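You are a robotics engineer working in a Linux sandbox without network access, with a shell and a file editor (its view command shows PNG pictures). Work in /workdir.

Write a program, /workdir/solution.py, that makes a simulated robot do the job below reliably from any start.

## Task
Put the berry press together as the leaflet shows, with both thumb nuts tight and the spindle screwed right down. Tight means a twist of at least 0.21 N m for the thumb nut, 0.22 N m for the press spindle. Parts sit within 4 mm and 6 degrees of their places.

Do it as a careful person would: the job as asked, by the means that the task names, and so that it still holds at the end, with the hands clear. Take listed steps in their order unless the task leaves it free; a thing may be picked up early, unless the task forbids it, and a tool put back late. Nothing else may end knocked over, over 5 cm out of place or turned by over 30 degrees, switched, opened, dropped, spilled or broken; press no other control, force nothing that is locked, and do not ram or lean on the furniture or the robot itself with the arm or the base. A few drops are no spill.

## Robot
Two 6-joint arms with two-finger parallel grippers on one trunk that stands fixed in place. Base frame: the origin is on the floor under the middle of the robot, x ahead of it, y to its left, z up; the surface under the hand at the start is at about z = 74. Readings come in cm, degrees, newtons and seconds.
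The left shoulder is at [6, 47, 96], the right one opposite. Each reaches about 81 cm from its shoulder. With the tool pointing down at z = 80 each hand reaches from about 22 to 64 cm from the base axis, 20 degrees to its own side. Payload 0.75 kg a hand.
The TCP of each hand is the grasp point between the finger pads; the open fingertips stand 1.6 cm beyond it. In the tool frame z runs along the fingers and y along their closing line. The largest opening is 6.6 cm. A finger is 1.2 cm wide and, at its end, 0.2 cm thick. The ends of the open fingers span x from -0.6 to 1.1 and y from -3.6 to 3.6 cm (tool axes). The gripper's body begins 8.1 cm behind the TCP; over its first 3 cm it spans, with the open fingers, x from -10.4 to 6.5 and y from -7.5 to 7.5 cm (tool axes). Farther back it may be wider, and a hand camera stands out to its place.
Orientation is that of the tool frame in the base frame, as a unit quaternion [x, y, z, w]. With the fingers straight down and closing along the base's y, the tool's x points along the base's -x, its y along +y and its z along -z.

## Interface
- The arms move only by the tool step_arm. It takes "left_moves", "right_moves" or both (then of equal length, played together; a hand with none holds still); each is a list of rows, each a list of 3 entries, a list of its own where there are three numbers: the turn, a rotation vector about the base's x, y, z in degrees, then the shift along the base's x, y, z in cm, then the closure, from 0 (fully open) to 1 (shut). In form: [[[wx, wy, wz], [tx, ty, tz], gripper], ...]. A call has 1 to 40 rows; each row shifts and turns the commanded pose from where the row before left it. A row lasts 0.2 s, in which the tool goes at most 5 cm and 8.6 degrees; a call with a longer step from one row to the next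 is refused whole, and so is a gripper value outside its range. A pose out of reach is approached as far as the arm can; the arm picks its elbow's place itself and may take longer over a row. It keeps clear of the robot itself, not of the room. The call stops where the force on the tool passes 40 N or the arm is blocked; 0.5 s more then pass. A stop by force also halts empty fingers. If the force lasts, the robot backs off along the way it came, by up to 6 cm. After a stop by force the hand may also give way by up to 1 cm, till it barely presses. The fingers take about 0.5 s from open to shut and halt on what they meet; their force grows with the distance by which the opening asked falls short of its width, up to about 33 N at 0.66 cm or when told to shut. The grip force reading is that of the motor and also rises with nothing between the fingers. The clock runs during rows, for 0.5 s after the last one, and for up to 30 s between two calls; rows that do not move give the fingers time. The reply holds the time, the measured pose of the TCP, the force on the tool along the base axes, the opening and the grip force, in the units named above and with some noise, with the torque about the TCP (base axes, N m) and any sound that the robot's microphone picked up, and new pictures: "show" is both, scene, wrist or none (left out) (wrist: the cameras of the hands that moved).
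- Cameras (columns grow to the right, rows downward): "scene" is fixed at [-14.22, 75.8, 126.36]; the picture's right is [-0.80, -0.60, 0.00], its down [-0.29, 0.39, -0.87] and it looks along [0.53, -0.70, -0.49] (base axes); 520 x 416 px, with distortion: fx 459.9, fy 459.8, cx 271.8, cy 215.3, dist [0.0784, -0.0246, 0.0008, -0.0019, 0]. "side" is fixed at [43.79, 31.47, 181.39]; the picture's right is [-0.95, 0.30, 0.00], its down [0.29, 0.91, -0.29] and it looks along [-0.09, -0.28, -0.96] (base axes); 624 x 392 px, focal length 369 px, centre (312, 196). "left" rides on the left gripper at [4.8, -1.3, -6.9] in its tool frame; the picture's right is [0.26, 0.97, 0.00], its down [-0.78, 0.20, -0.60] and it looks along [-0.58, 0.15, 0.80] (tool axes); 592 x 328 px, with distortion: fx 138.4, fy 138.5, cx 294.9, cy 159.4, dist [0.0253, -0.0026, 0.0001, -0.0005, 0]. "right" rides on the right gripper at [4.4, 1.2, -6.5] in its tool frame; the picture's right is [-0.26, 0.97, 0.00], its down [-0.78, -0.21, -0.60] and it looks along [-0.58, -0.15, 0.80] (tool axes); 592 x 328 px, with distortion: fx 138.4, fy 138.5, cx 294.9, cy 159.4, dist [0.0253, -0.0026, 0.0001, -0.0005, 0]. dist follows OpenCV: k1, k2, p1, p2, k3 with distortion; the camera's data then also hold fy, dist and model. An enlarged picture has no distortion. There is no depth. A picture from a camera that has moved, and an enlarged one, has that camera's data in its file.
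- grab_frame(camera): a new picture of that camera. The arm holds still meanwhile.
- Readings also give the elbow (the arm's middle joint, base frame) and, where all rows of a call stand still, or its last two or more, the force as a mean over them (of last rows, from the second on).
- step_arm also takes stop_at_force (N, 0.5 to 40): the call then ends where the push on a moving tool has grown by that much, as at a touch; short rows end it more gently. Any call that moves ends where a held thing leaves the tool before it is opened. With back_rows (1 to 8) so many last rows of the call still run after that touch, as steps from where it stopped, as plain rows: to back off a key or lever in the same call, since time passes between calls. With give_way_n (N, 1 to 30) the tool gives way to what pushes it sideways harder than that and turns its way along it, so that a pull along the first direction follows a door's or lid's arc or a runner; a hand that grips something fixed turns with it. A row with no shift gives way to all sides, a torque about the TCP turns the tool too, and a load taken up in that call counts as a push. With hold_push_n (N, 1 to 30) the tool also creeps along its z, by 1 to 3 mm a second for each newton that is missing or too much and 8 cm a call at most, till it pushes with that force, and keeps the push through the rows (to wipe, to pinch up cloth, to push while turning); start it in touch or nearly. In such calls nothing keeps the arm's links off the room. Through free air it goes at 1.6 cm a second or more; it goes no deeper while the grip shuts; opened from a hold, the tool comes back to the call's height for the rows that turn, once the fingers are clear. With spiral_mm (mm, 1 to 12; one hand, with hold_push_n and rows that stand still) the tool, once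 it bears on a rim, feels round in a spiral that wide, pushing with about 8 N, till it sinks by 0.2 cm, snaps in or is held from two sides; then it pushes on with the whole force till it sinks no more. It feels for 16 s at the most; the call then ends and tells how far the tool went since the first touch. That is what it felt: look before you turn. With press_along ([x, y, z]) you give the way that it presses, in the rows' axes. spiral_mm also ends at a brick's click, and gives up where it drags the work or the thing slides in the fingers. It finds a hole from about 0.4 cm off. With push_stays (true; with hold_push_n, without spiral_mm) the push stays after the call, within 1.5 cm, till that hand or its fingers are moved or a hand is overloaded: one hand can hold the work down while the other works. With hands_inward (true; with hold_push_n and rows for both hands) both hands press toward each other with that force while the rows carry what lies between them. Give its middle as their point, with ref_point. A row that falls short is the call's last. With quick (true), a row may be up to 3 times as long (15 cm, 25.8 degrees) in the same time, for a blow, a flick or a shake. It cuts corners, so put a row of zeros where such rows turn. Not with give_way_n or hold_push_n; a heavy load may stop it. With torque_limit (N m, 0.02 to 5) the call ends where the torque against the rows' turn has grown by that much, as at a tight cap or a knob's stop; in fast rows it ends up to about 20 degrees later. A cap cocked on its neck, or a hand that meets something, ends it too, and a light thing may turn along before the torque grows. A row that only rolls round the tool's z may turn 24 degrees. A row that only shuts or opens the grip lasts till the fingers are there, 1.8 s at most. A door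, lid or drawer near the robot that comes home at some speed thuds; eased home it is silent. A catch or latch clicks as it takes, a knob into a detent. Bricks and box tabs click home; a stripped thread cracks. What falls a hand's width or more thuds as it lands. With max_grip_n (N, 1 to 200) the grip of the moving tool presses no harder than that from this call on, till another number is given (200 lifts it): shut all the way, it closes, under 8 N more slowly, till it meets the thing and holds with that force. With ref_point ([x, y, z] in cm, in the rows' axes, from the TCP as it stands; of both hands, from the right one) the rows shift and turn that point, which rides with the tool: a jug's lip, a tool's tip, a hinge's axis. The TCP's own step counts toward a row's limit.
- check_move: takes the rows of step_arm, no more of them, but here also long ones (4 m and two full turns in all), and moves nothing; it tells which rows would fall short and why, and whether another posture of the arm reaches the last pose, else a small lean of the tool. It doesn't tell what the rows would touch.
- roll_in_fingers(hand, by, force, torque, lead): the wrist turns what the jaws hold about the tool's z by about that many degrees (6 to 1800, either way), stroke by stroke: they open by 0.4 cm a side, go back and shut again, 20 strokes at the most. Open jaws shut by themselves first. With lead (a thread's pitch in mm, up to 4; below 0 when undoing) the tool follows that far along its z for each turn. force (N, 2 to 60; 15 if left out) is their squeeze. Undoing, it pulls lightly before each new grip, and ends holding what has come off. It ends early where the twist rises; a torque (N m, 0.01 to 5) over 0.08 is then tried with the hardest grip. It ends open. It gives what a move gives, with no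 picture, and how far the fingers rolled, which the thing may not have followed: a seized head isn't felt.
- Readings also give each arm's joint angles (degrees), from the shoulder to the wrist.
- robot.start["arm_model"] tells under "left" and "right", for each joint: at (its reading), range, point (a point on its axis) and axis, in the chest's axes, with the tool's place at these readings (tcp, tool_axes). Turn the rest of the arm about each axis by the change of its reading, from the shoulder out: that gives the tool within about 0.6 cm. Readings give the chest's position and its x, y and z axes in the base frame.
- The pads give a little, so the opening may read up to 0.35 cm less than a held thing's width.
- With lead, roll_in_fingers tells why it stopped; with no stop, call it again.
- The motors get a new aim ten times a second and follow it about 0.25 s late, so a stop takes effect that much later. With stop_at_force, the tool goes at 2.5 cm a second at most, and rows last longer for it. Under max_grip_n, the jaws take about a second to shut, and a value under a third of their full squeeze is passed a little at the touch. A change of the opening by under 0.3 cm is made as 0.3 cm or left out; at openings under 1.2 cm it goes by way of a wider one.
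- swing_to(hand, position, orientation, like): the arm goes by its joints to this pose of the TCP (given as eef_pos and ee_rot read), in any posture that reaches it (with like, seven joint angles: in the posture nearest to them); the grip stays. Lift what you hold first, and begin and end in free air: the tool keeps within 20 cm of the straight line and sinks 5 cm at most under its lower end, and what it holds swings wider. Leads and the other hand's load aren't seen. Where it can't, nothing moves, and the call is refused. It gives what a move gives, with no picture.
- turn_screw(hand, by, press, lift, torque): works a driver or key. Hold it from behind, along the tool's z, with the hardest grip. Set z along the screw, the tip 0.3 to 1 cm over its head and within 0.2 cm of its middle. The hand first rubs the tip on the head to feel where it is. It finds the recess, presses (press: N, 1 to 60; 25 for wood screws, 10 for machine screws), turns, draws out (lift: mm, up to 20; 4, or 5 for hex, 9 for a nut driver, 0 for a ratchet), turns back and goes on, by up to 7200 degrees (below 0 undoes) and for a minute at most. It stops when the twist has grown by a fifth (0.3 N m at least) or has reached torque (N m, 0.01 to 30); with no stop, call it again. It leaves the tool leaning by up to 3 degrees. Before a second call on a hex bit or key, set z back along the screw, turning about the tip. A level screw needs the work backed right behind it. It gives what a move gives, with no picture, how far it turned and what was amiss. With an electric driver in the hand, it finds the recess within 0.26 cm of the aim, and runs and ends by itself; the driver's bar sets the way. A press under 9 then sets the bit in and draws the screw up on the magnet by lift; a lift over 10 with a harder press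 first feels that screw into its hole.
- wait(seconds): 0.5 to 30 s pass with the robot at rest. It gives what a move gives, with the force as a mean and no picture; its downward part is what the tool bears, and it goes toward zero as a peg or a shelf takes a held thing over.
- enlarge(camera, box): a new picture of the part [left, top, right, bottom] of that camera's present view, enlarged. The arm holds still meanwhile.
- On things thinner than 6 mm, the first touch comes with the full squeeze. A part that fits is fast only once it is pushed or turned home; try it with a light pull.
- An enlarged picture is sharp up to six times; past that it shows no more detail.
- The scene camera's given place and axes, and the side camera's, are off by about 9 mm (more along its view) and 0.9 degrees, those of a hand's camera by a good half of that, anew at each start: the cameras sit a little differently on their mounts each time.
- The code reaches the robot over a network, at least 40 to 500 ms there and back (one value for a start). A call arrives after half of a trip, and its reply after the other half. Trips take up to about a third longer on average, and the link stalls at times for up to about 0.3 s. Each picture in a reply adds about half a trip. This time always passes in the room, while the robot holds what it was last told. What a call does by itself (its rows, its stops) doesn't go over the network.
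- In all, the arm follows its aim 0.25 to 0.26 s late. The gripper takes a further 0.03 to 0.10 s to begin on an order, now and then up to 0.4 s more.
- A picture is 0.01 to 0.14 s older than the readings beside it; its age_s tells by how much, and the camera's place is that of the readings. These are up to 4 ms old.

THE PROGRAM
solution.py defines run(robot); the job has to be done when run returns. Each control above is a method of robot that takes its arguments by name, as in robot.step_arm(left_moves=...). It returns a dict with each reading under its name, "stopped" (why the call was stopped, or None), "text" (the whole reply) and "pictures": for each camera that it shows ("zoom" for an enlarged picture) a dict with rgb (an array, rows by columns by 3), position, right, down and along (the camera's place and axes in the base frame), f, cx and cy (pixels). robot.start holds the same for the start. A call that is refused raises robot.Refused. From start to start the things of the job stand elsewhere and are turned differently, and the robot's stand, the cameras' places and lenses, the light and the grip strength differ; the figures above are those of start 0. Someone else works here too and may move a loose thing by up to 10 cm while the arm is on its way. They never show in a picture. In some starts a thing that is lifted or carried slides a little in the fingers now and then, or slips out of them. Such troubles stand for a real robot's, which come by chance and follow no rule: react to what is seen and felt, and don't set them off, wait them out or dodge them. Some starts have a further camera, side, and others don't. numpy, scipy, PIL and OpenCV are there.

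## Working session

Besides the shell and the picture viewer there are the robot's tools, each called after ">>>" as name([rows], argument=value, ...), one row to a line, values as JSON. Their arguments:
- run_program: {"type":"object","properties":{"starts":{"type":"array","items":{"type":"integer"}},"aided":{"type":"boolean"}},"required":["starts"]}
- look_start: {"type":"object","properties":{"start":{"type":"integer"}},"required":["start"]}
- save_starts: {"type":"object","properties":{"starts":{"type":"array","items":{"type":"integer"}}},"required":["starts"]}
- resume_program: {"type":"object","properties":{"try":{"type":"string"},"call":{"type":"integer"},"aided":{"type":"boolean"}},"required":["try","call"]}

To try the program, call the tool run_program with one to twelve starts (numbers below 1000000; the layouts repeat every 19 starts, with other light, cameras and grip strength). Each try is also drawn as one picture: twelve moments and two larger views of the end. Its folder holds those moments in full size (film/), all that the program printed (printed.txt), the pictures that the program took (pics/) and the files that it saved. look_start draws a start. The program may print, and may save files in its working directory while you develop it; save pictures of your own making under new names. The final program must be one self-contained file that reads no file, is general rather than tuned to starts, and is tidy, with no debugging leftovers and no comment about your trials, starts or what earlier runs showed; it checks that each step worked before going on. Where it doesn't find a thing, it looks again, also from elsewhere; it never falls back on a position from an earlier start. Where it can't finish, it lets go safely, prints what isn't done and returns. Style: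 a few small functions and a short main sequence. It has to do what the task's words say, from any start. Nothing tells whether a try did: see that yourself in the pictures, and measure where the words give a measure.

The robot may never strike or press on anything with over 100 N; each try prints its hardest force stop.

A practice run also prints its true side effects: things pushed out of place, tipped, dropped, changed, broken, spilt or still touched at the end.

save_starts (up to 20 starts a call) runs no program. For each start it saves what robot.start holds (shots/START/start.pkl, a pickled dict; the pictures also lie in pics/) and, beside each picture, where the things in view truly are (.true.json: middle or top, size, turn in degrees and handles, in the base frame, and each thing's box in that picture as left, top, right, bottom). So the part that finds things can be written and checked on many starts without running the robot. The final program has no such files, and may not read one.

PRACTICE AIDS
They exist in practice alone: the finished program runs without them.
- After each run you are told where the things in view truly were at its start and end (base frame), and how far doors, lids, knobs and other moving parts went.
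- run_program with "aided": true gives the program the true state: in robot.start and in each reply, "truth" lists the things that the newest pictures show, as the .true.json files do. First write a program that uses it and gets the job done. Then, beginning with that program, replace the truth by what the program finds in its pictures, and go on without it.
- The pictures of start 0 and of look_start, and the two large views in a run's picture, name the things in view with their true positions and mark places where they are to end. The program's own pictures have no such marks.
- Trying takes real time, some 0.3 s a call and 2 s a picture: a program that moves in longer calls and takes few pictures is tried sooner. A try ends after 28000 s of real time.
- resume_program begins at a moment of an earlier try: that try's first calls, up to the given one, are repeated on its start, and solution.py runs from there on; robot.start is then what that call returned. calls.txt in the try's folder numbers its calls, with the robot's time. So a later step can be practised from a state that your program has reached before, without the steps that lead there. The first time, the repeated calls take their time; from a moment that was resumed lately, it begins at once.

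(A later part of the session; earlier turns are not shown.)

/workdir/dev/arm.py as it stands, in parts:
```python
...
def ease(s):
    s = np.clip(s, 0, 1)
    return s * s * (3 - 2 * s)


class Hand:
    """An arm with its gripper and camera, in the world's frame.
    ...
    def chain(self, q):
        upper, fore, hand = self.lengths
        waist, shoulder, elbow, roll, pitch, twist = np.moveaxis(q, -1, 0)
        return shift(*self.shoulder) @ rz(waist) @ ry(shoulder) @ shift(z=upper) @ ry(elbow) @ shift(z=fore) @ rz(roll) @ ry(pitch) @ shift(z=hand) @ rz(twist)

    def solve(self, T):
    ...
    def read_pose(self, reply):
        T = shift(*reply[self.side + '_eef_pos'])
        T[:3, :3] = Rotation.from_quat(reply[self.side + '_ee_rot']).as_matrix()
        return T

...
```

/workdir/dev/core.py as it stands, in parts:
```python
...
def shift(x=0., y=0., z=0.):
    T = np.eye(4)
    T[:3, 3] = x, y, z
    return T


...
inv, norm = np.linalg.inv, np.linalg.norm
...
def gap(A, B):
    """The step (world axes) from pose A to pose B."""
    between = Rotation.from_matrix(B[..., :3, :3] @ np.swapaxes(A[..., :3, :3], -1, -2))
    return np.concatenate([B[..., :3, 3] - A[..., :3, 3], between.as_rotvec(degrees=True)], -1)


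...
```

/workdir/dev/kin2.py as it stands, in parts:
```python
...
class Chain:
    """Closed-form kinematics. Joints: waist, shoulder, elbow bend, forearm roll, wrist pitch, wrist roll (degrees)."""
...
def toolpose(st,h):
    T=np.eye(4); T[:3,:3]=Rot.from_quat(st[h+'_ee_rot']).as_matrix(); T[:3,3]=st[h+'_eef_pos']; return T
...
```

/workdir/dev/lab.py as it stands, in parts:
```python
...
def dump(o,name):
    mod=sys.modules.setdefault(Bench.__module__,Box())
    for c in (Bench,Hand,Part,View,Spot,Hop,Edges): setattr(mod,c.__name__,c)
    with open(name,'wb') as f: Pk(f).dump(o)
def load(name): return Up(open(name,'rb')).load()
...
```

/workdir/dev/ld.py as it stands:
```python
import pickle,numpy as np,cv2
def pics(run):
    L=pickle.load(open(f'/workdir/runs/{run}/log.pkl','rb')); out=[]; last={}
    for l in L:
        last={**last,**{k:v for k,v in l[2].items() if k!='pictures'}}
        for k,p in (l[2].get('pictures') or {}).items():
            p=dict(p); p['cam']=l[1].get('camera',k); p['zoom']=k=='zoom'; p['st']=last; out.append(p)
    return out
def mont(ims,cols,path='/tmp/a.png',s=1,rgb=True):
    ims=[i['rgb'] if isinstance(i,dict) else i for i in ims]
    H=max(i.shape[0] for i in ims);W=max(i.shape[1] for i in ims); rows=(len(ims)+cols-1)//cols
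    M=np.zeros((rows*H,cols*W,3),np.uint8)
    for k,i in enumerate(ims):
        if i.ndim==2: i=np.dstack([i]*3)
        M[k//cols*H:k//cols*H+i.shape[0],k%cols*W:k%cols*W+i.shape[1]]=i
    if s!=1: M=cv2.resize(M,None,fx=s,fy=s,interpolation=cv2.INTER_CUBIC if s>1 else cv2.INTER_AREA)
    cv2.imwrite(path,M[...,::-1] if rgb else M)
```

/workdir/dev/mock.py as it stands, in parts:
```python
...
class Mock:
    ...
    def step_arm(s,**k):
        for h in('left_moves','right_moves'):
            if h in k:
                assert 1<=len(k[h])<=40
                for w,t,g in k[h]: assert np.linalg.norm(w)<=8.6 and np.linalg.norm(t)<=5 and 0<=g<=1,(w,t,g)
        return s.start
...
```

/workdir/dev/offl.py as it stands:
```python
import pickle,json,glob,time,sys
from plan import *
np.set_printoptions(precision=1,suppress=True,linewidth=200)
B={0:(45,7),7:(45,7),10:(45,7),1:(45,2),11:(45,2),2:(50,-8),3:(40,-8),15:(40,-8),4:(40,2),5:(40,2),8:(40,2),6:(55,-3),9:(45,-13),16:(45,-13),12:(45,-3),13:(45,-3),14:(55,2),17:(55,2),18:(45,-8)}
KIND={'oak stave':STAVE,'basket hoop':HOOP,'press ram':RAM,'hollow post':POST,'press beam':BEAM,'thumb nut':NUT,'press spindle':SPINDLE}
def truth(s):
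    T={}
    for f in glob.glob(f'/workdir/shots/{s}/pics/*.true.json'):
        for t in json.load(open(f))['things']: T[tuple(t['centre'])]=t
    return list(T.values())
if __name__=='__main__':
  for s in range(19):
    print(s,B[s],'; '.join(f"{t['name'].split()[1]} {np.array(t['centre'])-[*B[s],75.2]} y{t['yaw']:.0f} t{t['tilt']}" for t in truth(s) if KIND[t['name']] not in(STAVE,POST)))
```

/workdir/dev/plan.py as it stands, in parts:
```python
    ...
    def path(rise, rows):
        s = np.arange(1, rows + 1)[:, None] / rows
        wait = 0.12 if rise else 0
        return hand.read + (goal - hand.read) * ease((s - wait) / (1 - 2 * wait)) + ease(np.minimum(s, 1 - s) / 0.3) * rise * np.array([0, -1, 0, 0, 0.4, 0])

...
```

View /workdir/start0/pics/000_scene.png

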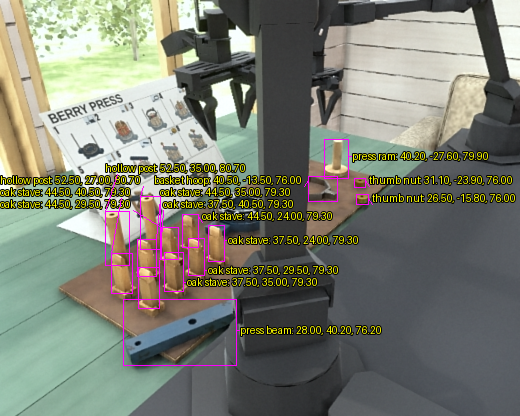

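```bash
cd /workdir && sed -n 28,100p runs/011_start1/log.txt | cut -c1-200; python dev/offl.py | cut -c1-330
```

```text
[38 53s]   follow 2 miss [-0.02  0.08 -0.49  0.2   0.68  0.09] F [ 1.  -0.7  3.8] lead [-0.12  0.14  0.35  0.   -0.15  0.07]
[39 54s]   follow 2 miss [-0.23 -0.12 -0.64  0.36  0.46 -0.19] F [ 5.2 -2.6 -4.7] lead [ 0.12 -0.85  0.18  0.07  0.15 -0.09]
[40 55s]   follow 2 miss [-0.09 -0.26  0.09 -0.25 -0.27 -0.23] F [ 3.2 -1.8 -5.4] lead [ 0.12 -0.71 -0.35  0.12  0.15 -0.12]
[41 56s]   follow 2 miss [ 0.07 -0.02  0.11 -0.26 -0.21  0.09] F [-3.   0.6  0.5] lead [ 0.06  0.85 -0.35  0.12  0.15 -0.12]
[43 56s] look l q0.66 hand [-0.05  0.1  -0.01  0.03  0.02  0.1 ] stave [ 0.   -0.01 -0.   -0.03 -0.02 -0.16] at [-0.51 17.01  4.1 ] lean 0.1 true-est [ 0.01 -0.01  0.  ] tilt 0
[44 60s]   follow 8 miss [-0.12  0.12  0.09  0.12  0.26  0.35] F [ 3.  -0.9  4.1] lead [-0.12  0.85  0.09 -0.12 -0.15  0.12]
[45 61s]   follow 2 miss [-0.27  0.05 -0.36 -0.01  0.46 -0.26] F [-6.5  4.6  3. ] lead [-0.12  0.57 -0.35  0.12 -0.1  -0.12]
[46 62s]   follow 2 miss [ 0.06 -0.04 -0.18  0.05 -0.11 -0.23] F [-0.5  0.2 -6.9] lead [-0.09 -0.85 -0.19  0.12  0.15 -0.12]
[47 64s]   open 0.00 -> 2.38 F32.6 [ 0.07  0.01  0.06  0.15 -0.13  0.19]
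[48 65s]   follow 6 miss [ 0.08 -0.01  0.08 -0.08 -0.28  0.26] F [ 0.3 -0.2 -7. ] lead [-0.04 -0.7  -0.35  0.11  0.15  0.04] foot [-0.25 16.99  3.48]
[49 72s]   follow 29 miss [ 0.3  -0.09 -0.25  1.45 -0.47  0.25] F [-4.3  5.5  1.6] lead [ 0.12 -0.85  0.35 -0.12 -0.15  0.12] foot [ 3.54 -3.11  5.55]
[51 72s] look l q0.62 hand [-0.36  0.14 -0.12 -0.01  0.5  -0.05] stave [-0.41  0.02  0.06 -1.88 -1.6   0.09] at [ 2.98 -3.07  9.71] lean 2.1 true-est [ 0.12 -0.03 -0.11] tilt 1
[52 74s]   follow 2 miss [-0.21 -0.34 -0.63  0.45  0.15 -0.29] F [-12.6  14.7   5.6] lead [ 0.12 -0.39  0.35 -0.12 -0.15  0.12] foot [ 2.96 -3.47  3.97]
[53 75s]   follow 2 miss [-0.2  -0.31 -0.65  0.29  0.34 -0.33] F [ 12.4 -16.7   4.1] lead [ 0.12 -0.85  0.35 -0.03 -0.15  0.06] foot [ 2.95 -3.46  3.95]
[54 76s]   follow 2 miss [-0.19 -0.06 -0.8   0.2   0.37 -0.41] F [ 15.  -20.6   0.2] lead [ 0.12 -0.85 -0.12  0.12  0.15 -0.12] foot [ 2.95 -3.22  3.81]
[55 77s]   follow 2 miss [ 0.1   0.45 -0.64  0.41  0.57  0.36] F [ 15.  -17.7  -3.4] lead [-0.12 -0.85 -0.35  0.12  0.15 -0.12] foot [ 3.22 -2.69  3.96]
[56 78s]   follow 2 miss [ 0.29  0.64 -0.51  0.64  0.36  0.67] F [ 0.   1.2 -4.8] lead [-0.12 -0.85 -0.35 -0.1   0.15  0.07] foot [ 3.43 -2.47  4.09]
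[58 78s] look l q0.60 hand [-0.03  0.03  0.01 -0.03 -0.04  0.01] stave [-0.16  0.1   0.03  0.36  0.8  -0.28] at [ 3.35 -2.45  8.22] lean 1.5 true-est [ 0.25 -0.15 -0.12] tilt 3
[59 80s]   follow 2 miss [ 0.01 -0.04 -0.14  0.12  0.07 -0.07] F [ 12.3 -13.1  -2.6] lead [-0.11 -0.85  0.35  0.12 -0.15 -0.12] foot [ 3.19 -3.2   4.16]
[60 82s]   follow 2 miss [ 0.05 -0.06  0.01  0.06 -0.    0.07] F [ 13.9 -15.9  -3.4] lead [-0.09 -0.85  0.35  0.05 -0.15 -0.02] foot [ 3.23 -3.23  4.31]
[61 83s]   follow 2 miss [ 0.03 -0.02  0.13  0.01 -0.12  0.04] F [ 14.9 -16.   -3.2] lead [-0.06 -0.84  0.35 -0.12 -0.15  0.12] foot [ 3.23 -3.2   4.43]
[62 84s]   follow 2 miss [ 0.    0.01  0.09  0.05 -0.02  0.03] F [ 16.9 -17.7  -1.5] lead [-0.04 -0.8   0.35 -0.12 -0.15  0.12] foot [ 3.18 -3.17  4.39]
[63 85s]   follow 5 miss [-0.17  0.08  0.1  -0.12 -0.22 -0.02] F [ 5.9 -4.9  1.8] lead [ 0.06  1.71 -1.17 -0.26  0.75  0.26] foot [ 3.03 -3.11  3.2 ]
[64 87s]   follow 5 miss [-0.16 -0.03  0.77 -0.5  -0.29 -0.13] F [-1.5  2.9  5.6] lead [ 0.21  2.18 -1.59  0.01  0.33  0.06] foot [ 3.05 -3.26  2.77]
[66 87s] look l q0.56 hand [-0.02  0.04  0.   -0.15 -0.27 -0.07] stave [-0.12  0.09  0.03  0.32  0.15  0.31] at [ 2.92 -3.16  6.89] lean 0.2 true-est [ 0.38 -0.14 -0.19] tilt 2
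[67 89s]   open 3.40 -> 3.37 F0.0 [ 0.14 -0.16 -0.04 -0.36 -0.38 -0.03]
[68 91s]   follow 8 miss [-0.01 -0.1   0.22 -0.43 -0.29 -0.17] F [  9.5 -10.9  -2.8] lead [ 0.12 -0.45 -0.35  0.    0.15 -0.03]
[69 92s]   open 6.60 -> 6.6 F0.0 [-0.05 -0.03  0.06 -0.11  0.32 -0.02]
[71 92s] look l q0.77 hand [ 0.    0.04  0.03 -0.04 -0.07  0.  ] stave [-0.04 -0.01 -0.03  0.07  0.46  0.18] at [ 3.17 -3.2   6.07] lean 0.5 true-est [ 0.03 -0.    0.03] tilt 0
[71 92s] CHECKPOINT
[71 92s] PLAN stave [-7.5 17.   4.1] left 1.4 tilt 22>22 to [ 4.5 -0.   2. ] [-41.  68.  34. -17.  66.  60.]
[72 97s]   follow 14 miss [-0.26  0.01  1.5   0.86 -1.28 -0.06] F [ 1.  -1.9  4.3] lead [ 0.12  0.85  0.35 -0.12 -0.15  0.12]
[74 97s] look l q0.67 hand [ 0.12 -0.18  0.03 -0.24 -0.23 -0.05] stave [ 0.01 -0.02 -0.02 -0.26 -0.01 -0.1 ] at [-7.49 17.    4.08] lean 0.3 true-est [-0.01 -0.    0.02] tilt 0
[75 99s]   open 2.30 -> 2.28 F0.2 [-0.    0.05 -0.05 -0.08  0.08  0.26]
[76 101s]   follow 4 miss [-0.01 -0.12 -0.08  0.05 -0.1  -0.07] F [-0.2 -1.   3.7] lead [ 0.12  0.63  0.35 -0.12 -0.11  0.12]
[78 101s] look l q0.68 hand [ 0.02 -0.02 -0.05  0.04 -0.05 -0.06] stave [ 0.02 -0.01  0.   -0.05 -0.15 -0.18] at [-7.48 17.    4.08] lean 0.3 true-est [-0.02  0.    0.02] tilt 0
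[79 103s]   follow 2 miss [-0.11 -0.07  0.02 -0.35 -0.16  0.03] F [ 6.1 -8.  -3.2] lead [ 0.12 -0.66  0.05 -0.12  0.15  0.12]
[80 104s]   follow 2 miss [-0.07  0.21 -0.3   0.2   0.39 -0.31] F [-5.3  5.8  0.2] lead [-0.12  0.72 -0.35  0.12  0.15 -0.12]
[81 105s]   follow 2 miss [ 0.19  0.03  0.21 -0.15 -0.06  0.17] F [ 1.8 -1.6 -5.6] lead [-0.12 -0.71 -0.07  0.12 -0.03 -0.12]
[82 106s]   follow 2 miss [ 0.13 -0.09  0.09  0.01 -0.05  0.56] F [ 0.7 -1.4  4.2] lead [-0.08  0.65  0.35  0.07 -0.15  0.12]
[83 107s]   follow 2 miss [-0.06 -0.11 -0.05 -0.04 -0.17 -0.37] F [ 6.6 -7.9 -3.9] lead [ 0.1  -0.85  0.23 -0.12  0.15  0.12]
[84 110s]   follow 7 miss [-0.12  0.07 -0.23  0.19  0.01 -0.14] F [ 0.9 -2.3  3.3] lead [ 0.12  0.66  0.06 -0.12  0.09  0.12]
[85 111s]   follow 2 miss [-0.11  0.11 -0.07  0.03  0.14  0.06] F [-0.1 -0.4 -5.8] lead [ 0.1  -0.78 -0.35 -0.07  0.15  0.12]
[86 112s]   follow 2 miss [-0.05  0.06 -0.05 -0.18  0.14 -0.1 ] F [-2.8  2.3  2.9] lead [-0.04  0.85 -0.35  0.12  0.15 -0.12]
[87 113s]   open 0.00 -> 1.29 F33.2 [ 0.02  0.06 -0.1   0.32  0.1   0.18]
[88 115s]   follow 6 miss [ 0.03 -0.09  0.14 -0.15  0.14 -0.39] F [ 0.1 -0.1 -7.1] lead [-0.12 -0.71 -0.17  0.12  0.12 -0.12] foot [-7.45 17.02  3.52]
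[89 121s]   follow 29 miss [ 0.17 -0.3  -0.36 -0.34  1.84  0.18] F [ 1.8 -2.   3. ] lead [-0.12 -0.85  0.35  0.12 -0.15  0.12] foot [ 4.47 -0.33  5.44]
[91 121s] look l q0.68 hand [-0.09  0.19 -0.14  0.01 -0.16 -0.26] stave [-0.11  0.13 -0.11  0.08  0.62 -0.47] at [ 4.54 -0.19  9.43] lean 2.5 true-est [-0.04  0.09  0.07] tilt 2
[92 124s]   follow 2 miss [-0.01 -0.07 -1.12 -0.3   0.8   0.07] F [ 15.9 -14.6   1.9] lead [-0.12 -0.85  0.35  0.12  0.15 -0.12] foot [ 4.41 -0.1   3.48]
[93 125s]   follow 2 miss [-0.2   0.03 -0.99  0.84  0.68 -0.42] F [ 1.2 -2.9 -5. ] lead [ 0.01 -0.85  0.35 -0.07 -0.15 -0.12] foot [4.22 0.12 3.6 ]
[94 126s]   follow 2 miss [ 0.26  0.33 -0.1   0.63 -0.1   0.54] F [ 12.8 -11.8  -3.4] lead [-0.08 -0.85  0.35 -0.12 -0.15  0.12] foot [4.78 0.4  4.49]
[95 127s]   follow 2 miss [ 0.11  0.21  0.09 -0.1  -0.11  0.06] F [ 16.5 -13.6  -1.4] lead [-0.12 -0.45 -0.27 -0.03  0.15 -0.12] foot [4.62 0.2  4.69]
[96 128s]   follow 2 miss [-0.03  0.27 -0.04  0.07  0.08  0.2 ] F [-8.8  6.9 -0.2] lead [-0.12  0.85 -0.35  0.12  0.15 -0.12] foot [4.46 0.28 4.56]
[98 128s] look l q0.69 hand [ 0.    0.02  0.   -0.1   0.1   0.02] stave [ 0.04 -0.05  0.01 -0.57 -0.43 -0.12] at [4.48 0.26 8.67] lean 0.6 true-est [0.02 0.14 0.03] tilt 1
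[99 130s]   follow 2 miss [ 0.01 -0.18  0.35 -0.11 -0.39  0.14] F [-14.4  12.8  -1.3] lead [ 0.08  0.85 -0.07 -0.12  0.15  0.12] foot [ 4.55 -0.19  4.65]
[100 131s]   follow 2 miss [-0.18 -0.1  -0.02  0.16  0.14 -0.04] F [-9.4  8.2  0.3] lead [ 0.12  0.85  0.33 -0.12  0.01  0.12] foot [ 4.3  -0.08  4.28]
[101 132s]   follow 2 miss [ 0.   -0.03 -0.18 -0.08  0.32 -0.33] F [0.2 0.7 2.6] lead [ 0.02  0.36  0.35  0.12 -0.15 -0.12] foot [ 4.47 -0.03  4.12]
[102 134s]   follow 2 miss [ 0.08  0.05 -0.19  0.07 -0.   -0.26] F [ 4.5 -3.7 -2.6] lead [-0.12 -0.85  0.35  0.12 -0.15 -0.12] foot [4.58 0.05 4.11]
[103 135s]   follow 2 miss [ 0.13  0.02 -0.22  0.08  0.08  0.14] F [ 17.  -15.9  -2.1] lead [-0.12 -0.85  0.35  0.08 -0.15 -0.01] foot [4.62 0.02 4.08]
[104 136s]   follow 4 miss [-0.05 -0.14  0.16 -0.33 -0.32  0.2 ] F [ 6.  -5.1  2.5] lead [ 0.02  1.31 -0.32 -0.07  0.59  0.25] foot [ 4.48 -0.17  3.26]
[105 138s]   follow 5 miss [-0.07 -0.12  0.6  -0.66 -0.55 -0.04] F [ 2.7 -4.   2.6] lead [ 0.2   1.98 -0.87  0.16  0.74 -0.19] foot [ 4.49 -0.19  2.6 ]
[107 138s] look l q0.66 hand [-0.01  0.1  -0.04 -0.24  0.04  0.09] stave [-0.    0.09 -0.05 -0.17 -0.1   0.16] at [ 4.44 -0.04  6.65] lean 1.1 true-est [-0.04  0.14  0.05] tilt 1
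[108 140s]   open 2.30 -> 2.28 F0.0 [-0.04  0.06 -0.31  0.56  0.42  0.28]
[109 142s]   follow 8 miss [ 0.03 -0.09 -0.02 -0.14  0.03  0.05] F [ 0.8 -0.7 -6. ] lead [ 0.12 -0.85 -0.04  0.12  0.12 -0.05]
[110 144s]   open 6.60 -> 6.56 F0.1 [ 0.05 -0.03  0.3  -0.17 -0.12  0.18]
[112 144s] look l q0.56 hand [ 0.    0.11  0.01 -0.05  0.08 -0.05] stave [-0.13  0.03  0.02 -0.1   1.09 -0.95] at [4.44 0.03 6.12] lean 1.1 true-est [ 0.06 -0.03 -0.02] tilt 0
[112 144s] CHECKPOINT
[112 144s] PLAN stave [-0.5 22.5  4.1] left 1.4 tilt 38>38 to [-0.  -4.5  2. ] [-62.  66.  42.  41.  60. -73.]
[113 151s]   follow 27 miss [ 0.01  0.16  1.09  2.49 -0.45  1.06] F [-0.9  0.5  1.4] lead [ 0.12  0.85  0.35  0.12 -0.15 -0.12]
[115 151s] look l q0.78 hand [ 0.06 -0.06  0.04 -0.07 -0.02  0.04] stave [ 0.06 -0.01 -0.07 -0.23  0.01 -0.06] at [-0.44 22.51  4.03] lean 0.2 true-est [-0.06 -0.01  0.07] tilt 0
[116 154s]   open 2.30 -> 2.35 F0.0 [-0.06 -0.03 -0.08 -0.19  0.18 -0.17]
[117 155s]   follow 4 miss [-0.1  -0.34  0.17 -0.36  0.36 -0.29] F [ 0.7 -2.2  3.3] lead [ 0.12  0.85  0.35  0.12 -0.1  -0.12]
[118 156s]   follow 2 miss [-0.11 -0.05 -0.05 -0.1  -0.23  0.04] F [-0.1  0.3  2.4] lead [ 0.12  0.85  0.05 -0.12  0.15  0.12]
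0 (45, 7) hoop [ -4.5 -20.5   0.8] y-90 t0; ram [ -4.8 -34.6   4.7] y-151 t0; beam [-17.   33.2   1. ] y-112 t0; nut [-18.5 -22.8   0.8] y-111 t0; nut [-13.9 -30.9   0.8] y178 t0; spindle [  9.  -27.5   1.1] y-4 t90
1 (45, 2) hoop [ -4.5 -20.5   0.8] y-90 t0; ram [ -7.8 -32.8   4.7] y46 t0; beam [-14.8   2.3   1. ] y-93 t0; nut [-20.  -14.4   0.1] y88 t53; nut [-20.4 -32.8  -0.2] y-88 t22; spindle [  1.2 -31.6   1.1] y161 t90
2 (50, -8) hoop [ -4.5 -20.5   0.8] y-90 t0; ram [ -9.2 -41.    4.3] y-100 t23; beam [-16.9  19.7   1. ] y-81 t0; nut [-20.1 -18.4  -0.1] y-56 t24; nut [-11.9 -31.9   0.8] y164 t0; spindle [  7.2 -30.2   1.1] y89 t90
3 (40, -8) hoop [ -4.5 -20.5   0.8] y-90 t0; ram [ -7.6 -32.2   4.7] y7 t0; beam [-17.3  18.2   1. ] y81 t0; nut [-16.4 -13.7   0.8] y96 t0; nut [-17.7 -32.4   0.8] y-139 t0; spindle [ 10.2 -28.7   1.1] y-113 t90
4 (40, 2) hoop [ -4.5 -20.5   0.8] y-90 t0; ram [ -6.  -34.8   4.7] y-143 t0; beam [-17.4  23.9   1. ] y100 t0; nut [-20.3 -17.2   0.1] y-91 t90; nut [-18.9 -32.3   0.8] y-13 t0; spindle [  5.  -33.    3.7] y-90 t0
5 (40, 2) hoop [ -4.5 -20.5   0.8] y-90 t0; ram [-11.4 -38.7   4.7] y64 t0; beam [-12.4  29.7   1. ] y95 t0; nut [-20.6 -19.1   0.1] y81 t90; nut [-12.6 -29.4   0.8] y-18 t0; spindle [  0.6 -28.9   1.1] y36 t90
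6 (55, -3) hoop [-10.4 -41.2   0.5] y82 t9; ram [-18.2  -4.1   4.7] y176 t0; beam [-18.   33.7   1. ] y105 t0; nut [-20.1 -17.5  -0.2] y155 t25; nut [ -9.4 -28.9   0.8] y-95 t0; spindle [  5.  -33.    3.7] y-90 t0
7 (45, 7) hoop [ -4.5 -20.5   0.8] y-90 t0; ram [-17.7 -41.    4.3] y-119 t24; beam [-10.2  40.    0.7] y172 t18; nut [-16.1 -15.5   0.8] y-132 t0; nut [-12.7 -29.9   0.8] y45 t0; spindle [  6.7 -30.7   1.1] y-147 t90
8 (40, 2) hoop [ -6.7 -21.3   0.8] y176 t0; ram [-15.6 -41.    4.3] y-169 t23; beam [-15.  25.   1.] y-90 t0; nut [-20.  -30.    0.1] y54 t50; nut [ -4.4 -34.6   0.8] y156 t0; spindle [  5.  -33.    3.7] y-90 t0
9 (45, -13) hoop [ -4.5 -20.5   0.8] y-90 t0; ram [  8.4 -37.8   4.7] y125 t0; beam [-6.5 41.3 -0.2] y4 t0; nut [-20.  -16.1   0.1] y92 t56; nut [-15.5 -30.    0.8] y-90 t0; spindle [  2.7 -30.7   1.1] y150 t90
10 (45, 7) hoop [ -3.9 -18.    0.8] y92 t0; ram [ -5.2 -42.2   4.1] y-94 t14; beam [-15.4  36.1   1. ] y104 t0; nut [-16.7 -11.9   0.8] y99 t0; nut [-18.4 -28.6   0.8] y-54 t0; spindle [  2.5 -31.3   1.1] y153 t90
11 (45, 2) hoop [ -4.5 -20.5   0.8] y-90 t0; ram [ -1.4 -41.8   4.1] y76 t15; beam [-7.8 40.1  0.5] y180 t32; nut [-18.7 -27.3   0.8] y-100 t0; nut [-13.1 -33.    0.8] y-141 t0; spindle [  5.  -33.    3.7] y-90 t0
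12 (45, -3) hoop [ -4.5 -20.5   0.8] y-90 t0; ram [-16.5 -37.4   4.7] y-95 t0; beam [-15.2  19.9   1. ] y-96 t0; nut [-20.1 -22.7  -0.2] y-162 t24; nut [ -5.  -29.1   0.8] y-104 t0; spindle [  5.  -33.    3.7] y-90 t0
13 (45, -3) hoop [ -4.5 -20.5   0.8] y-90 t0; ram [ -3.2 -35.1   4.7] y83 t0; beam [-16.6  16.6   1. ] y-73 t0; nut [-18.2 -30.3   0.8] y119 t0; nut [-12.9 -33.7   0.8] y31 t0; spindle [ 10.4 -31.1   1.1] y-46 t90
14 (55, 2) hoop [ -4.5 -20.5   0.8] y-90 t0; ram [ -6.9 -35.8   4.7] y150 t0; beam [-18.3  13.2   1. ] y-84 t0; nut [-20.3 -21.8  -0.2] y-93 t23; nut [-18.4 -32.5   0.8] y-132 t0; spindle [ 10.7 -29.4   1.4] y122 t112
15 (40, -8) hoop [ -4.5 -20.5   0.8] y-90 t0; ram [ -3.9 -37.2   4.7] y-173 t0; beam [-16.1  30.3   1. ] y113 t0; nut [-18.3 -20.6   0.8] y-172 t0; nut [-16.7 -34.5   0.8] y-112 t0; spindle [ 11.5 -33.6   1.1] y-145 t90
16 (45, -13) hoop [ -4.5 -20.5   0.8] y-90 t0; ram [ -4.  -33.    4.7] y-90 t0; beam [-13.3  23.3   1. ] y-90 t0; nut [-17.  -18.7   0.8] y-74 t0; nut [-15.8 -28.5   0.8] y101 t0; spindle [ 13.2 -30.4   0.2] y153 t99
17 (55, 2) hoop [ -4.5 -20.5   0.8] y-90 t0; ram [-13.1 -41.1   4.3] y-27 t21; beam [-21.4  15.6   0.4] y92 t90; nut [-20.1 -20.5   0. ] y-136 t52; nut [-16.1 -30.7   0.8] y-99 t0; spindle [  5.  -33.    3.7] y-90 t0
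18 (45, -8) hoop [ -4.5 -20.5   0.8] y-90 t0; ram [-18.6 -36.5   4.7] y178 t0; beam [-21.8  29.9   0.4] y-87 t90; nut [-20.1 -24.4  -0.1] y59 t25; nut [-11.8 -34.3   0.8] y30 t0; spindle [  1.8 -31.6   1.1] y169 t90
```

```bash
cd /workdir && ls runs/ runs/011_start1 runs/011_start1/film | head -80; cat dev/e1.py; cat dev/offl2.py; head -c 1500 shots/0/pics/*side.true.json
```

```text
runs/:
002_start3
003_start3
004_start1
004_start14
004_start8
005_start8
006_start8
007_start1
007_start8
008_start1
008_start8
009_start1
009_start17
009_start4
010_start14
010_start17
010_start4
010_start7
011_start1

runs/011_start1:
calls.txt
ck112.pkl
ck150.pkl
ck187.pkl
ck226.pkl
ck262.pkl
ck297.pkl
ck32.pkl
ck71.pkl
film
film.png
log.txt
ov
pics
printed.txt
solution.py
st

runs/011_start1/film:
00_0s.png
01_21s.png
02_46s.png
03_63s.png
04_88s.png
05_112s.png
06_142s.png
07_181s.png
08_224s.png
09_265s.png
10_327s.png
11_399s.png
def aim(p,az,tilt,roll=0): return shift(*p)@rz(az)@ry(180-tilt)@rz(roll)
def run(robot):
    R=Rec(robot); rng=np.random.default_rng(1); H=('left','right'); C={h:Chain(R.start,h) for h in H}
    cmd={h:toolpose(R.start,h) for h in H}; D=[]
    def send(Q,**k):
        rows={h+'_moves':[] for h in Q}
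        for h in Q:
            for q in Q[h]:
                T=C[h].fk(q); d=gap(cmd[h],T); cmd[h]=T; rows[h+'_moves'].append([list(d[3:]),list(d[:3]),0])
        r=R.step_arm(**rows,**k)
        if r['stopped']: print('STOP',r['stopped'])
        D.append((r['t'],Q,{k:v for k,v in r.items() if k not in('pictures','text')}))
    def smooth(G,n):
        s=np.linspace(0,1,n+1)[1:,None]; s=s*s*(3-2*s)
        send({h:C[h].ik(cmd[h])*(1-s)+G[h]*s for h in G})
    b=np.array([.25,.9,.5,.25,.35,.3])
    for r,z,tilt,off,roll in((50,100,0,0,0),(56,97,0,0,60),(64,97,30,0,0),(68,97,45,0,0),(60,97,35,45,0),(40,100,10,0,-60),(60,97,35,-45,0),(70,98,55,0,0)):
        G={}
        for h,s in(('left',-1),('right',1)):
            az=s*22; G[h]=C[h].ik(aim(C[h].shoulder*[1,1,0]+[r*np.cos(np.radians(az)),r*np.sin(np.radians(az)),z],az+s*off,tilt,roll))
        print(G['left']); smooth(G,32)
        for k in range(12):
            if k<4: u={h:(1.5+.5*k)*b*(-1)**k*[1,1,(1,1,-1,-1)[k],1,-1,1] for h in H}
            else: u={h:rng.uniform(-1.6,1.6,6)*b for h in H}
            n=int(rng.choice([1,2,4,8]))
            send({h:[(G[h]+u[h]+C[h].ik(cmd[h]))/2]+[G[h]+u[h]]*n for h in H})
    pickle.dump((R.start,D),open('d.pkl','wb'))
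    # swing test
    h='right'; G={h:C[h].ik(aim([40,-10,97],40,0))}; smooth({'left':C['left'].ik(aim([35,35,105],0,0))},20); smooth(G,25); LOG[1:]=[]
    R.wait(seconds=3); R.grab_frame(camera=h)
    for dz,n in((4,1),(-4,1),(4,5),(-4,5)):
        smooth({h:C[h].ik(shift(z=dz)@cmd[h])},n)
        for k in range(8): R.grab_frame(camera=h)
        R.wait(seconds=3); R.grab_frame(camera=h)
    save()
from offl import *
class Fake:
    def __init__(s,n): s.start=pickle.load(open(f'/workdir/shots/{n}/start.pkl','rb'))
def parts_of(s):
    out=[]
    for t in truth(s):
        k=KIND[t['name']]; c=np.array(t['centre'])-[*B[s],75.2]; R=rz(t['yaw']+(90 if k in(HOOP,BEAM) else 0))
        if k is SPINDLE and t['tilt']: R=R@rx(t['tilt'])
        elif t['tilt']: R=(rx(t['tilt']*-np.sign(c[1])) if abs(c[1])>38 else ry(-t['tilt']))@R
        out.append(Part(k,shift(*c)@R@shift(*-k.model.middle),None))
    return out
def cloud_of(parts,skip,base):
    pl=carry(base,grid([18],np.arange(-60,60,1.),[77.5,83.5]))
    return np.vstack([FIXED.cloud,pl]+[carry(p.pose,p.kind.model.cloud) for p in parts if p is not skip])
if __name__=='__main__':
 for s in map(int,sys.argv[1:]):
    t0=time.time(); base=shift(-B[s][0],-B[s][1],-75.2); hands=[Hand(Fake(s),h,base) for h in('left','right')]; parts=parts_of(s); line=f'{s} {B[s]}'
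    for kind,seats in SEATS.items():
        line+=f'\n  {kind.name}:'
        if kind is STAVE: seats=[seats[k] for k in (7,0,6,1,5,2,4,3)]
        for seat in seats:
            part=min((p for p in parts if p.kind is kind and not p.seat),key=lambda p:norm(p.middle-seat.pose[:3,3]))
            for n in range(4):
                hop=plan(hands,part,seat,cloud_of(parts,part,base))
                if hop is None: line+=' NONE'; break
                a,b=part.pose@hop.grasp,hop.goal@hop.grasp
                line+=f" {hop.hand.side[0].upper()}{hop.width:.1f}/{180-lean(a):.0f}>{180-lean(b):.0f}e{hop.hand.joints_for(b)[2]:.0f}"
                part.pose=hop.goal
                if hop.spot is seat: break
            part.seat=seat; part.pose=seat.pose; line+=' |'
    print(line.replace('\n ',' '),f'{time.time()-t0:.0f}s',flush=True)
{"time_s": 0.0, "things": [{"name": "oak stave", "centre": [37.5, 24.0, 79.3], "size": [1.4, 2.5, 8.2], "yaw": -90.0, "tilt": 0, "foot_top_z": [75.2, 83.4], "box": [322, 266, 333, 275]}, {"name": "oak stave", "centre": [37.5, 29.5, 79.3], "size": [1.4, 2.5, 8.2], "yaw": -90.0, "tilt": 0, "foot_top_z": [75.2, 83.4], "box": [328, 286, 340, 294]}, {"name": "oak stave", "centre": [37.5, 35.0, 79.3], "size": [1.4, 2.5, 8.2], "yaw": -90.0, "tilt": 0, "foot_top_z": [75.2, 83.4], "box": [335, 306, 347, 315]}, {"name": "oak stave", "centre": [37.5, 40.5, 79.3], "size": [1.4, 2.5, 8.2], "yaw": -90.0, "tilt": 0, "foot_top_z": [75.2, 83.4], "box": [341, 327, 354, 336]}, {"name": "oak stave", "centre": [44.5, 24.0, 79.3], "size": [1.4, 2.5, 8.2], "yaw": -90.0, "tilt": 0, "foot_top_z": [75.2, 83.4], "box": [298, 274, 308, 283]}, {"name": "oak stave", "centre": [44.5, 29.5, 79.3], "size": [1.4, 2.5, 8.2], "yaw": -90.0, "tilt": 0, "foot_top_z": [75.2, 83.4], "box":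 [304, 294, 314, 302]}, {"name": "oak stave", "centre": [44.5, 35.0, 79.3], "size": [1.4, 2.5, 8.2], "yaw": -90.0, "tilt": 0, "foot_top_z": [75.2, 83.4], "box": [310, 315, 321, 323]}, {"name": "oak stave", "centre": [44.5, 40.5, 79.3], "size": [1.4, 2.5, 8.2], "yaw": -90.0, "tilt": 0, "foot_top_z": [75.2, 83.4], "box": [316, 335, 327, 345]}, {"name": "basket hoop", "centre": [40.5, -13.5, 76.0], "size": [10.9, 16.2, 1.6], "yaw": -90.0, "tilt": 0, "foot_top_z": [75.2, 76.8], "box": [254, 138, 298, 176]}, {"name": "press ram", "centr
```

```bash
cd /workdir && ls runs/*/d.pkl; cat dev/t12.py dev/t11.py; python - <<'P'
import pickle
S,D=pickle.load(open('/workdir/runs/008_start1/d.pkl','rb')) if __import__('os').path.exists('/workdir/runs/008_start1/d.pkl') else pickle.load(open('/workdir/runs/007_start1/d.pkl','rb'))
print(len(D)); print(D[3][2])
P
```

```text
runs/008_start1/d.pkl
runs/008_start8/d.pkl
import pickle; from kin2 import *
np.set_printoptions(precision=2,suppress=True,linewidth=200)
for run in ('008_start1','008_start8'):
 st,D=pickle.load(open(f'/workdir/runs/{run}/d.pkl','rb'))
 for h in('left','right'):
  C=Chain(st,h); T0=toolpose(st,h); N=np.diag([-1.,1,-1,1]); fix=inv(T0)[:3,:3]@N[:3,:3]
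  def true_cmd(q):
      T=C.fk(q); T[:3,:3]=T[:3,:3]@fix; return C.ik(T)
  Qc=np.array([true_cmd(Q[h][-1]) for t,Q,r in D if h in Q][:104]); R=[r for t,Q,r in D][:104]; q=np.array([C.ik(toolpose(r,h)) for r in R])
  for back in (0,20):
   tau=[]
   for r,x in zip(R,q):
      f=lambda x:C.fk(x)@shift(z=-back)
      J=np.array([gap(f(x),f(x+.01*e))/.01 for e in np.eye(6)]); J[:,:3]*=.01*180/np.pi
      tau.append(-J[:3,:3]@r[h+'_contact_force'])
   tau=np.array(tau).reshape(8,13,3)[:,1:]; e=(Qc-q).reshape(8,13,6)[:,1:,:3]
   tm,em=tau-tau.mean(1,keepdims=True),e-e.mean(1,keepdims=True); k=(tm*em).sum((0,1))/(em*em).sum((0,1))
   print(run,h,back,'kp Nm/deg',k,'res deg',(tm/k-em).std((0,1)),'tau max',np.percentile(tau,92,axis=(0,1)),'min',np.percentile(tau,8,axis=(0,1)))
  if h=='right' and run[-1]=='1':
      for i in (1,2): print(np.c_[e[i],tau[i],np.diff(q.reshape(8,13,6)[i],axis=0)[:,:3],np.diff(Qc.reshape(8,13,6)[i],axis=0)[:,:3]],q[13*i])
from ld import *; from core import *
from kin2 import toolpose
P=pics('006_start8')[4:]
ims=[]
for k,plane,tip in((7,0,None),(11,1,None)):
    p=P[k]; v=View(p); T=nudge(toolpose(p['st'],'left'),np.array([-.7,-.6,.2,-4.7,2,4.7]))
    S=4; im=cv2.resize(p['rgb'],None,fx=S,fy=S,interpolation=cv2.INTER_CUBIC); im=(255*(im/255.)**.6).astype(np.uint8)
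    for a in range(-10,11,2):
        for z in range(-16,3,2):
            q=[a,0,z] if plane==0 else [0,a,z]
            u=((v.project(carry(T,q))+.5)*S).astype(int); cv2.circle(im,tuple(u.tolist()),3 if a and z else 5,(255,0,0),-1)
    c=((v.project(carry(T,[0,0,-7]))+.5)*S).astype(int); ims.append(im[max(0,c[1]-400):c[1]+400,c[0]-400:c[0]+400])
mont(ims,2)
104
{'stopped': None, 't': 12.5, 'left_eef_pos': [53.44, 28.72, 98.74], 'left_ee_rot': [0.192, 0.981, 0.0, -0.002], 'left_contact_force': [-3.4, 0.5, 1.1], 'left_mean force': [-3.6, 1.02, 0.95], 'left_ft_torque': [0.02, 0.29, 0.01], 'left_finger_gap': 6.6, 'left_grasp_force': 0.1, 'left_joint angles': [21.1, 32.0, 0.0, 57.3, 0.0, 91.0, -1.1], 'left_elbow': [25.51, 39.5, 118.31], 'right_eef_pos': [52.71, -27.44, 99.0], 'right_ee_rot': [-0.191, 0.982, 0.013, -0.004], 'right_contact_force': [1.1, 0.9, 3.7], 'right_mean force': [1.56, 0.41, 3.77], 'right_ft_torque': [-0.13, 0.16, 0.01], 'right_finger_gap': 6.6, 'right_grasp_force': 0.1, 'right_joint angles': [22.1, 31.4, 0.0, 57.8, 1.5, 91.1, 0.2], 'right_elbow': [25.21, -39.2, 118.51], "left joints allow a turn about the tool's z of": [170.0, -170.0], "right joints allow a turn about the tool's z of": [170.0, -170.0], 'chest position': [0.01, -0.01, 95.99], 'chest axes': [[1.0, 0.0, 0.0], [0.0, 1.0, 0.0], [0.0, 0.0, 1.0]]}
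```

```bash
cd /workdir/dev && cat > t13.py <<'P'
import pickle; from kin2 import *
np.set_printoptions(precision=2,suppress=True,linewidth=200)
for run in ('008_start1','008_start8'):
 st,D=pickle.load(open(f'/workdir/runs/{run}/d.pkl','rb'))
 for h in('left','right'):
  C=Chain(st,h); T0=toolpose(st,h); N=np.diag([-1.,1,-1,1]); fix=inv(T0)[:3,:3]@N[:3,:3]
  def true_cmd(q):
      T=C.fk(q); T[:3,:3]=T[:3,:3]@fix; return C.ik(T)
  Qc=np.array([true_cmd(Q[h][-1]) for t,Q,r in D if h in Q][:104]); R=[r for t,Q,r in D][:104]; q=np.array([C.ik(toolpose(r,h)) for r in R])
  tau=[]
  for r,x in zip(R,q):
      f=lambda x:C.fk(x)@shift(z=-20)
      J=np.array([gap(f(x),f(x+.01*e))/.01 for e in np.eye(6)]); J[:,:3]*=.01*180/np.pi
      tau.append(-J[:3,:3]@r.get(h+'_mean force',r[h+'_contact_force']))
  tau=np.array(tau).reshape(8,13,3); e=(Qc-q).reshape(8,13,6); dq=np.diff(q,axis=0,prepend=q[:1]).reshape(8,13,6)
  print(run,h)
  for i in range(8):
     s=f'{q[13*i][:3].round()}'
     for j in range(3):
        m=dq[i,1:,j]; t=tau[i,1:,j]; k=np.polyfit(e[i,1:,j],t,1)
        s+=f' | up {np.median(t[m>.15]):.2f} dn {np.median(t[m<-.15]):.2f} k {k[0]:.2f} t0 {k[1]:.2f} res {np.std((t-k[1])/k[0]-e[i,1:,j]):.2f}'
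     print(s)
  if h=='right' and run[-1]=='1':
      for i in (1,3): print(np.c_[e[i,:,:3],tau[i],dq[i,:,:3]])
P
python t13.py 2>/dev/null
```

```text
008_start1 left
[-22.  41.  48.] | up 0.17 dn -0.22 k 0.44 t0 0.02 res 0.37 | up 1.33 dn -2.53 k 2.12 t0 1.84 res 0.23 | up 1.02 dn -0.95 k 0.83 t0 -0.65 res 0.96
[-22.  63.  14.] | up 0.11 dn -0.10 k 0.59 t0 -0.07 res 0.42 | up 1.45 dn -3.06 k 1.39 t0 3.09 res 1.07 | up -0.49 dn 0.12 k -0.09 t0 0.01 res 7.46
[-22.  53.  40.] | up -0.13 dn -0.05 k 0.14 t0 -0.07 res 0.79 | up 1.64 dn -2.69 k 2.45 t0 2.27 res 0.36 | up 0.39 dn -0.51 k 0.10 t0 0.01 res 8.67
[-22.  53.  45.] | up 0.08 dn 0.00 k 0.60 t0 0.03 res 0.22 | up 1.59 dn -3.27 k 2.30 t0 1.59 res 0.39 | up 0.46 dn -1.13 k 0.37 t0 -0.33 res 2.46
[-13.  50.  48.] | up -0.22 dn 0.10 k -0.85 t0 0.06 res 0.18 | up 1.35 dn -2.65 k 2.54 t0 2.33 res 0.15 | up 0.86 dn -1.18 k 1.20 t0 -0.40 res 0.58
[-22.  14.  88.] | up 0.14 dn -0.14 k 0.80 t0 -0.11 res 0.16 | up 1.03 dn -2.25 k 2.35 t0 1.09 res 0.13 | up 1.05 dn -1.16 k 2.01 t0 -0.80 res 0.37
[-31.  48.  49.] | up 0.17 dn -0.09 k 0.18 t0 0.09 res 1.35 | up 1.39 dn -2.83 k 2.31 t0 2.07 res 0.19 | up 0.80 dn -0.84 k 0.89 t0 -0.39 res 0.89
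[-22.  52.  49.] | up -0.00 dn -0.08 k -0.46 t0 0.03 res 0.52 | up 1.83 dn -3.46 k 2.56 t0 1.72 res 0.10 | up 0.74 dn -1.16 k 1.85 t0 0.29 res 0.35
008_start1 right
[22. 41. 48.] | up 0.03 dn -0.12 k 0.61 t0 0.03 res 0.22 | up 1.41 dn -2.81 k 2.18 t0 0.96 res 0.23 | up 0.57 dn -1.02 k -0.06 t0 -0.24 res 12.79
[22. 59. 21.] | up -0.04 dn -0.13 k 0.05 t0 -0.08 res 3.94 | up 1.32 dn -2.91 k 2.14 t0 1.83 res 0.43 | up 0.75 dn -0.61 k -0.67 t0 0.38 res 0.97
[22. 53. 39.] | up 0.10 dn -0.09 k 0.18 t0 0.03 res 1.19 | up 1.44 dn -3.08 k 2.31 t0 1.71 res 0.25 | up 0.44 dn -0.30 k 0.16 t0 -0.11 res 4.12
[21. 53. 45.] | up -0.03 dn -0.03 k 0.10 t0 0.04 res 3.22 | up 1.87 dn -3.25 k 2.11 t0 1.48 res 0.27 | up 0.44 dn -1.18 k -0.54 t0 -0.29 res 1.77
[13. 50. 47.] | up 0.21 dn -0.08 k 0.76 t0 -0.06 res 0.24 | up 1.48 dn -3.05 k 2.36 t0 1.51 res 0.27 | up 0.40 dn -0.64 k 0.34 t0 -0.40 res 1.80
[21. 15. 87.] | up 0.03 dn -0.28 k 0.87 t0 -0.21 res 0.18 | up 1.06 dn -2.36 k 2.25 t0 0.57 res 0.22 | up 0.72 dn -1.02 k 1.59 t0 -1.19 res 0.41
[31. 47. 50.] | up -0.10 dn 0.03 k 1.25 t0 -0.02 res 0.16 | up 1.63 dn -3.00 k 2.01 t0 0.47 res 0.48 | up 0.91 dn -0.93 k 0.01 t0 0.03 res 76.91
[22. 52. 49.] | up -0.02 dn -0.11 k -0.57 t0 0.22 res 0.49 | up 1.68 dn -3.36 k 2.30 t0 1.23 res 0.19 | up 0.84 dn -0.89 k 0.24 t0 -0.14 res 3.51
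[[ -0.01  -0.38   0.6    0.13   0.82   0.66   0.44  17.26 -25.88]
 [  0.15  -0.08   0.53   0.1    1.57   0.75   0.22   1.11   0.72]
 [  0.11  -2.24   0.98  -0.13  -3.07  -1.4   -0.84  -1.12  -1.96]
 [  0.19   0.24   0.52  -0.17   1.78   0.93   1.05   1.54   0.31]
 [  0.12  -1.58   0.17  -0.1   -3.2   -0.45  -1.31  -2.91   2.6 ]
 [  0.12  -0.77   0.79   0.2    1.22  -0.01   0.56   0.52  -2.2 ]
 [  0.04  -0.6    1.14  -0.32   1.41  -0.32   0.16   0.92  -0.19]
 [ -0.04   0.15   0.1   -0.04   1.49   0.88   0.39  -0.26   1.77]
 [ -0.28  -1.42   1.32   0.02  -0.26  -0.61   0.06   0.28  -1.14]
 [ -0.16  -0.56   1.    -0.43   1.23  -0.03  -0.23   1.49  -0.15]
 [ -0.22  -2.3    1.4   -0.27  -2.44  -1.26   0.05   0.01  -0.56]
 [ -0.21  -0.61   1.08   0.14   1.08   0.36  -0.07   0.06  -0.01]
 [ -0.36  -1.38  -0.32  -0.01  -2.75  -0.13   0.01  -1.43   1.8 ]]
[[ 0.17 -0.85  0.56  0.62 -0.22  0.95  0.1  -0.37  5.17]
 [ 0.22 -0.25  0.55 -0.51  1.87  0.12  0.33  0.75  0.77]
 [ 0.1  -2.81  1.65 -0.03 -3.25 -1.45 -0.76 -0.59 -2.87]
 [-0.02  0.16 -0.28 -0.28  2.02  1.14  1.25  1.07  1.72]
 [ 0.01 -1.89  0.26  0.48 -2.86  0.62 -1.42 -2.88  2.15]
 [ 0.14  0.01 -0.41  0.02  1.53 -0.48  0.55  2.08 -0.58]
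 [-0.1  -1.99 -0.14 -0.02 -3.32 -1.41 -0.05 -0.54 -1.15]
 [ 0.21 -1.54  0.22  0.52 -2.57 -1.84  0.32 -0.13  0.5 ]
 [-0.05 -1.13 -0.22  0.05 -1.44 -1.18  0.01 -0.05 -0.27]
 [ 0.1  -0.09 -0.18  0.26  1.02 -0.26  0.18 -0.   -0.06]
 [ 0.1   0.    0.03  0.45  1.42  1.13  0.04 -0.02  0.86]
 [ 0.04 -0.71  0.27 -0.24  0.25 -1.17 -0.64  0.1  -0.56]
 [ 0.17 -1.18  0.08 -0.08 -1.06  0.26  0.3  -0.11  0.3 ]]
008_start8 left
[-22.  41.  47.] | up 0.41 dn -0.16 k 1.56 t0 0.14 res 0.14 | up 1.06 dn -2.65 k 2.13 t0 2.10 res 0.27 | up 0.84 dn -0.82 k 0.56 t0 -0.79 res 1.29
[-22.  64.  12.] | up -0.13 dn -0.16 k 1.13 t0 0.15 res 0.16 | up 0.70 dn -2.72 k 1.60 t0 4.40 res 0.69 | up 0.07 dn 0.08 k -0.06 t0 0.13 res 12.22
[-22.  54.  40.] | up 0.01 dn -0.05 k 0.35 t0 -0.02 res 0.35 | up 1.33 dn -3.24 k 2.47 t0 2.61 res 0.20 | up 0.46 dn -0.82 k -0.57 t0 0.16 res 1.22
[-22.  53.  45.] | up 0.13 dn 0.02 k 0.42 t0 0.04 res 0.37 | up 1.70 dn -3.53 k 2.60 t0 3.01 res 0.17 | up 0.26 dn -0.99 k -0.50 t0 0.27 res 1.45
[-13.  50.  47.] | up -0.05 dn 0.17 k -0.21 t0 -0.00 res 1.03 | up 1.44 dn -2.96 k 2.22 t0 2.96 res 0.19 | up 0.53 dn -0.95 k 0.69 t0 -1.18 res 1.03
[-22.  14.  88.] | up 0.13 dn -0.07 k 0.44 t0 -0.08 res 0.37 | up 1.28 dn -2.40 k 2.48 t0 0.72 res 0.16 | up 0.70 dn -0.65 k 1.55 t0 -0.52 res 0.32
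[-31.  48.  49.] | up -0.08 dn -0.13 k 0.48 t0 -0.05 res 0.45 | up 1.56 dn -2.99 k 2.24 t0 1.56 res 0.26 | up 0.26 dn -1.01 k 0.41 t0 -0.29 res 1.71
[-22.  52.  49.] | up -0.03 dn -0.09 k 0.29 t0 0.01 res 0.76 | up 1.88 dn -3.23 k 2.47 t0 1.88 res 0.11 | up 0.57 dn -0.72 k 1.25 t0 -0.26 res 0.55
008_start8 right
[22. 41. 47.] | up 0.06 dn -0.04 k 0.96 t0 -0.09 res 0.13 | up 1.54 dn -2.82 k 2.23 t0 2.03 res 0.16 | up 0.31 dn -1.02 k 0.35 t0 -0.61 res 2.44
[22. 60. 19.] | up 0.03 dn -0.07 k 0.81 t0 0.07 res 0.16 | up 1.26 dn -3.03 k 1.86 t0 2.93 res 0.42 | up 0.47 dn -0.44 k -0.57 t0 1.28 res 1.15
[22. 54. 39.] | up 0.10 dn -0.10 k -0.18 t0 0.02 res 1.14 | up 1.30 dn -3.07 k 2.30 t0 2.48 res 0.28 | up 0.15 dn -1.14 k 0.06 t0 -0.53 res 10.72
[22. 53. 45.] | up -0.22 dn -0.13 k 0.55 t0 -0.08 res 0.34 | up 2.80 dn -3.47 k 2.56 t0 2.03 res 0.24 | up 0.55 dn -0.92 k 1.06 t0 -0.79 res 0.69
[13. 51. 46.] | up 0.27 dn -0.06 k -0.04 t0 0.08 res 5.66 | up 1.56 dn -2.12 k 2.16 t0 2.49 res 0.23 | up 0.57 dn -0.17 k 1.22 t0 -1.66 res 0.47
[21. 15. 86.] | up 0.14 dn -0.06 k 0.15 t0 -0.04 res 1.26 | up 0.85 dn -2.06 k 2.12 t0 1.24 res 0.18 | up 0.81 dn -1.11 k 1.83 t0 -2.33 res 0.34
[31. 47. 50.] | up 0.05 dn 0.05 k 1.09 t0 -0.03 res 0.19 | up 1.52 dn -2.93 k 2.57 t0 1.48 res 0.19 | up 0.40 dn -0.57 k 0.84 t0 -0.52 res 0.83
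[22. 52. 48.] | up 0.10 dn 0.29 k 0.32 t0 -0.12 res 0.92 | up 2.02 dn -3.34 k 2.51 t0 1.93 res 0.16 | up 1.04 dn -1.01 k 0.78 t0 -0.35 res 1.30
```

```bash
cd /workdir && cat > dev/e3.py <<'P'
def run(robot):
    H=[Hand(robot,s,shift()) for s in('left','right')]; cmd=[h.read.copy() for h in H]; D=[]
    def send(paths):
        rows={}
        for h,c,p in zip(H,cmd,paths):
            P=h.chain(np.array([c,*p])); rows[h.side+'_moves']=[[list(s[3:]),list(s[:3]),0] for s in gap(P[:-1],P[1:])]; c[:]=p[-1]
        r=robot.step_arm(**rows)
        D.append([(c.copy(),h.solve(h.read_pose(r)),np.array(r.get(h.side+'_mean force',r[h.side+'_contact_force'])),np.array(r[h.side+'_ft_torque'])) for h,c in zip(H,cmd)])
    G=[np.array([-15,50,35,10,65,0.]),np.array([15,42,52,-10,70,0.])]
    send([[c+(g-c)*ease(k/25) for k in range(1,29)] for c,g in zip(cmd,G)])
    E=np.eye(6)
    for d,n in ((E[4]*.3,4),(E[3]*.3,3),(E[0]*.2,3),(E[1]*.3,10),(E[2]*.3,7),(E[2]*.4-E[1]*.2,7),(E[1]*2.5,2),(E[2]*1.2,2),(E[1]*.1,4)):
        for s in (1,-1):
            for k in range(n): send([[c+s*d]*4 for c in cmd])
    pickle.dump((robot.start,D),open('d.pkl','wb'))
P
./build.sh core.py world.py arm.py plan.py see.py act.py lab.py e3.py && python dev/mock.py 1
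```

```text
(no output)
```

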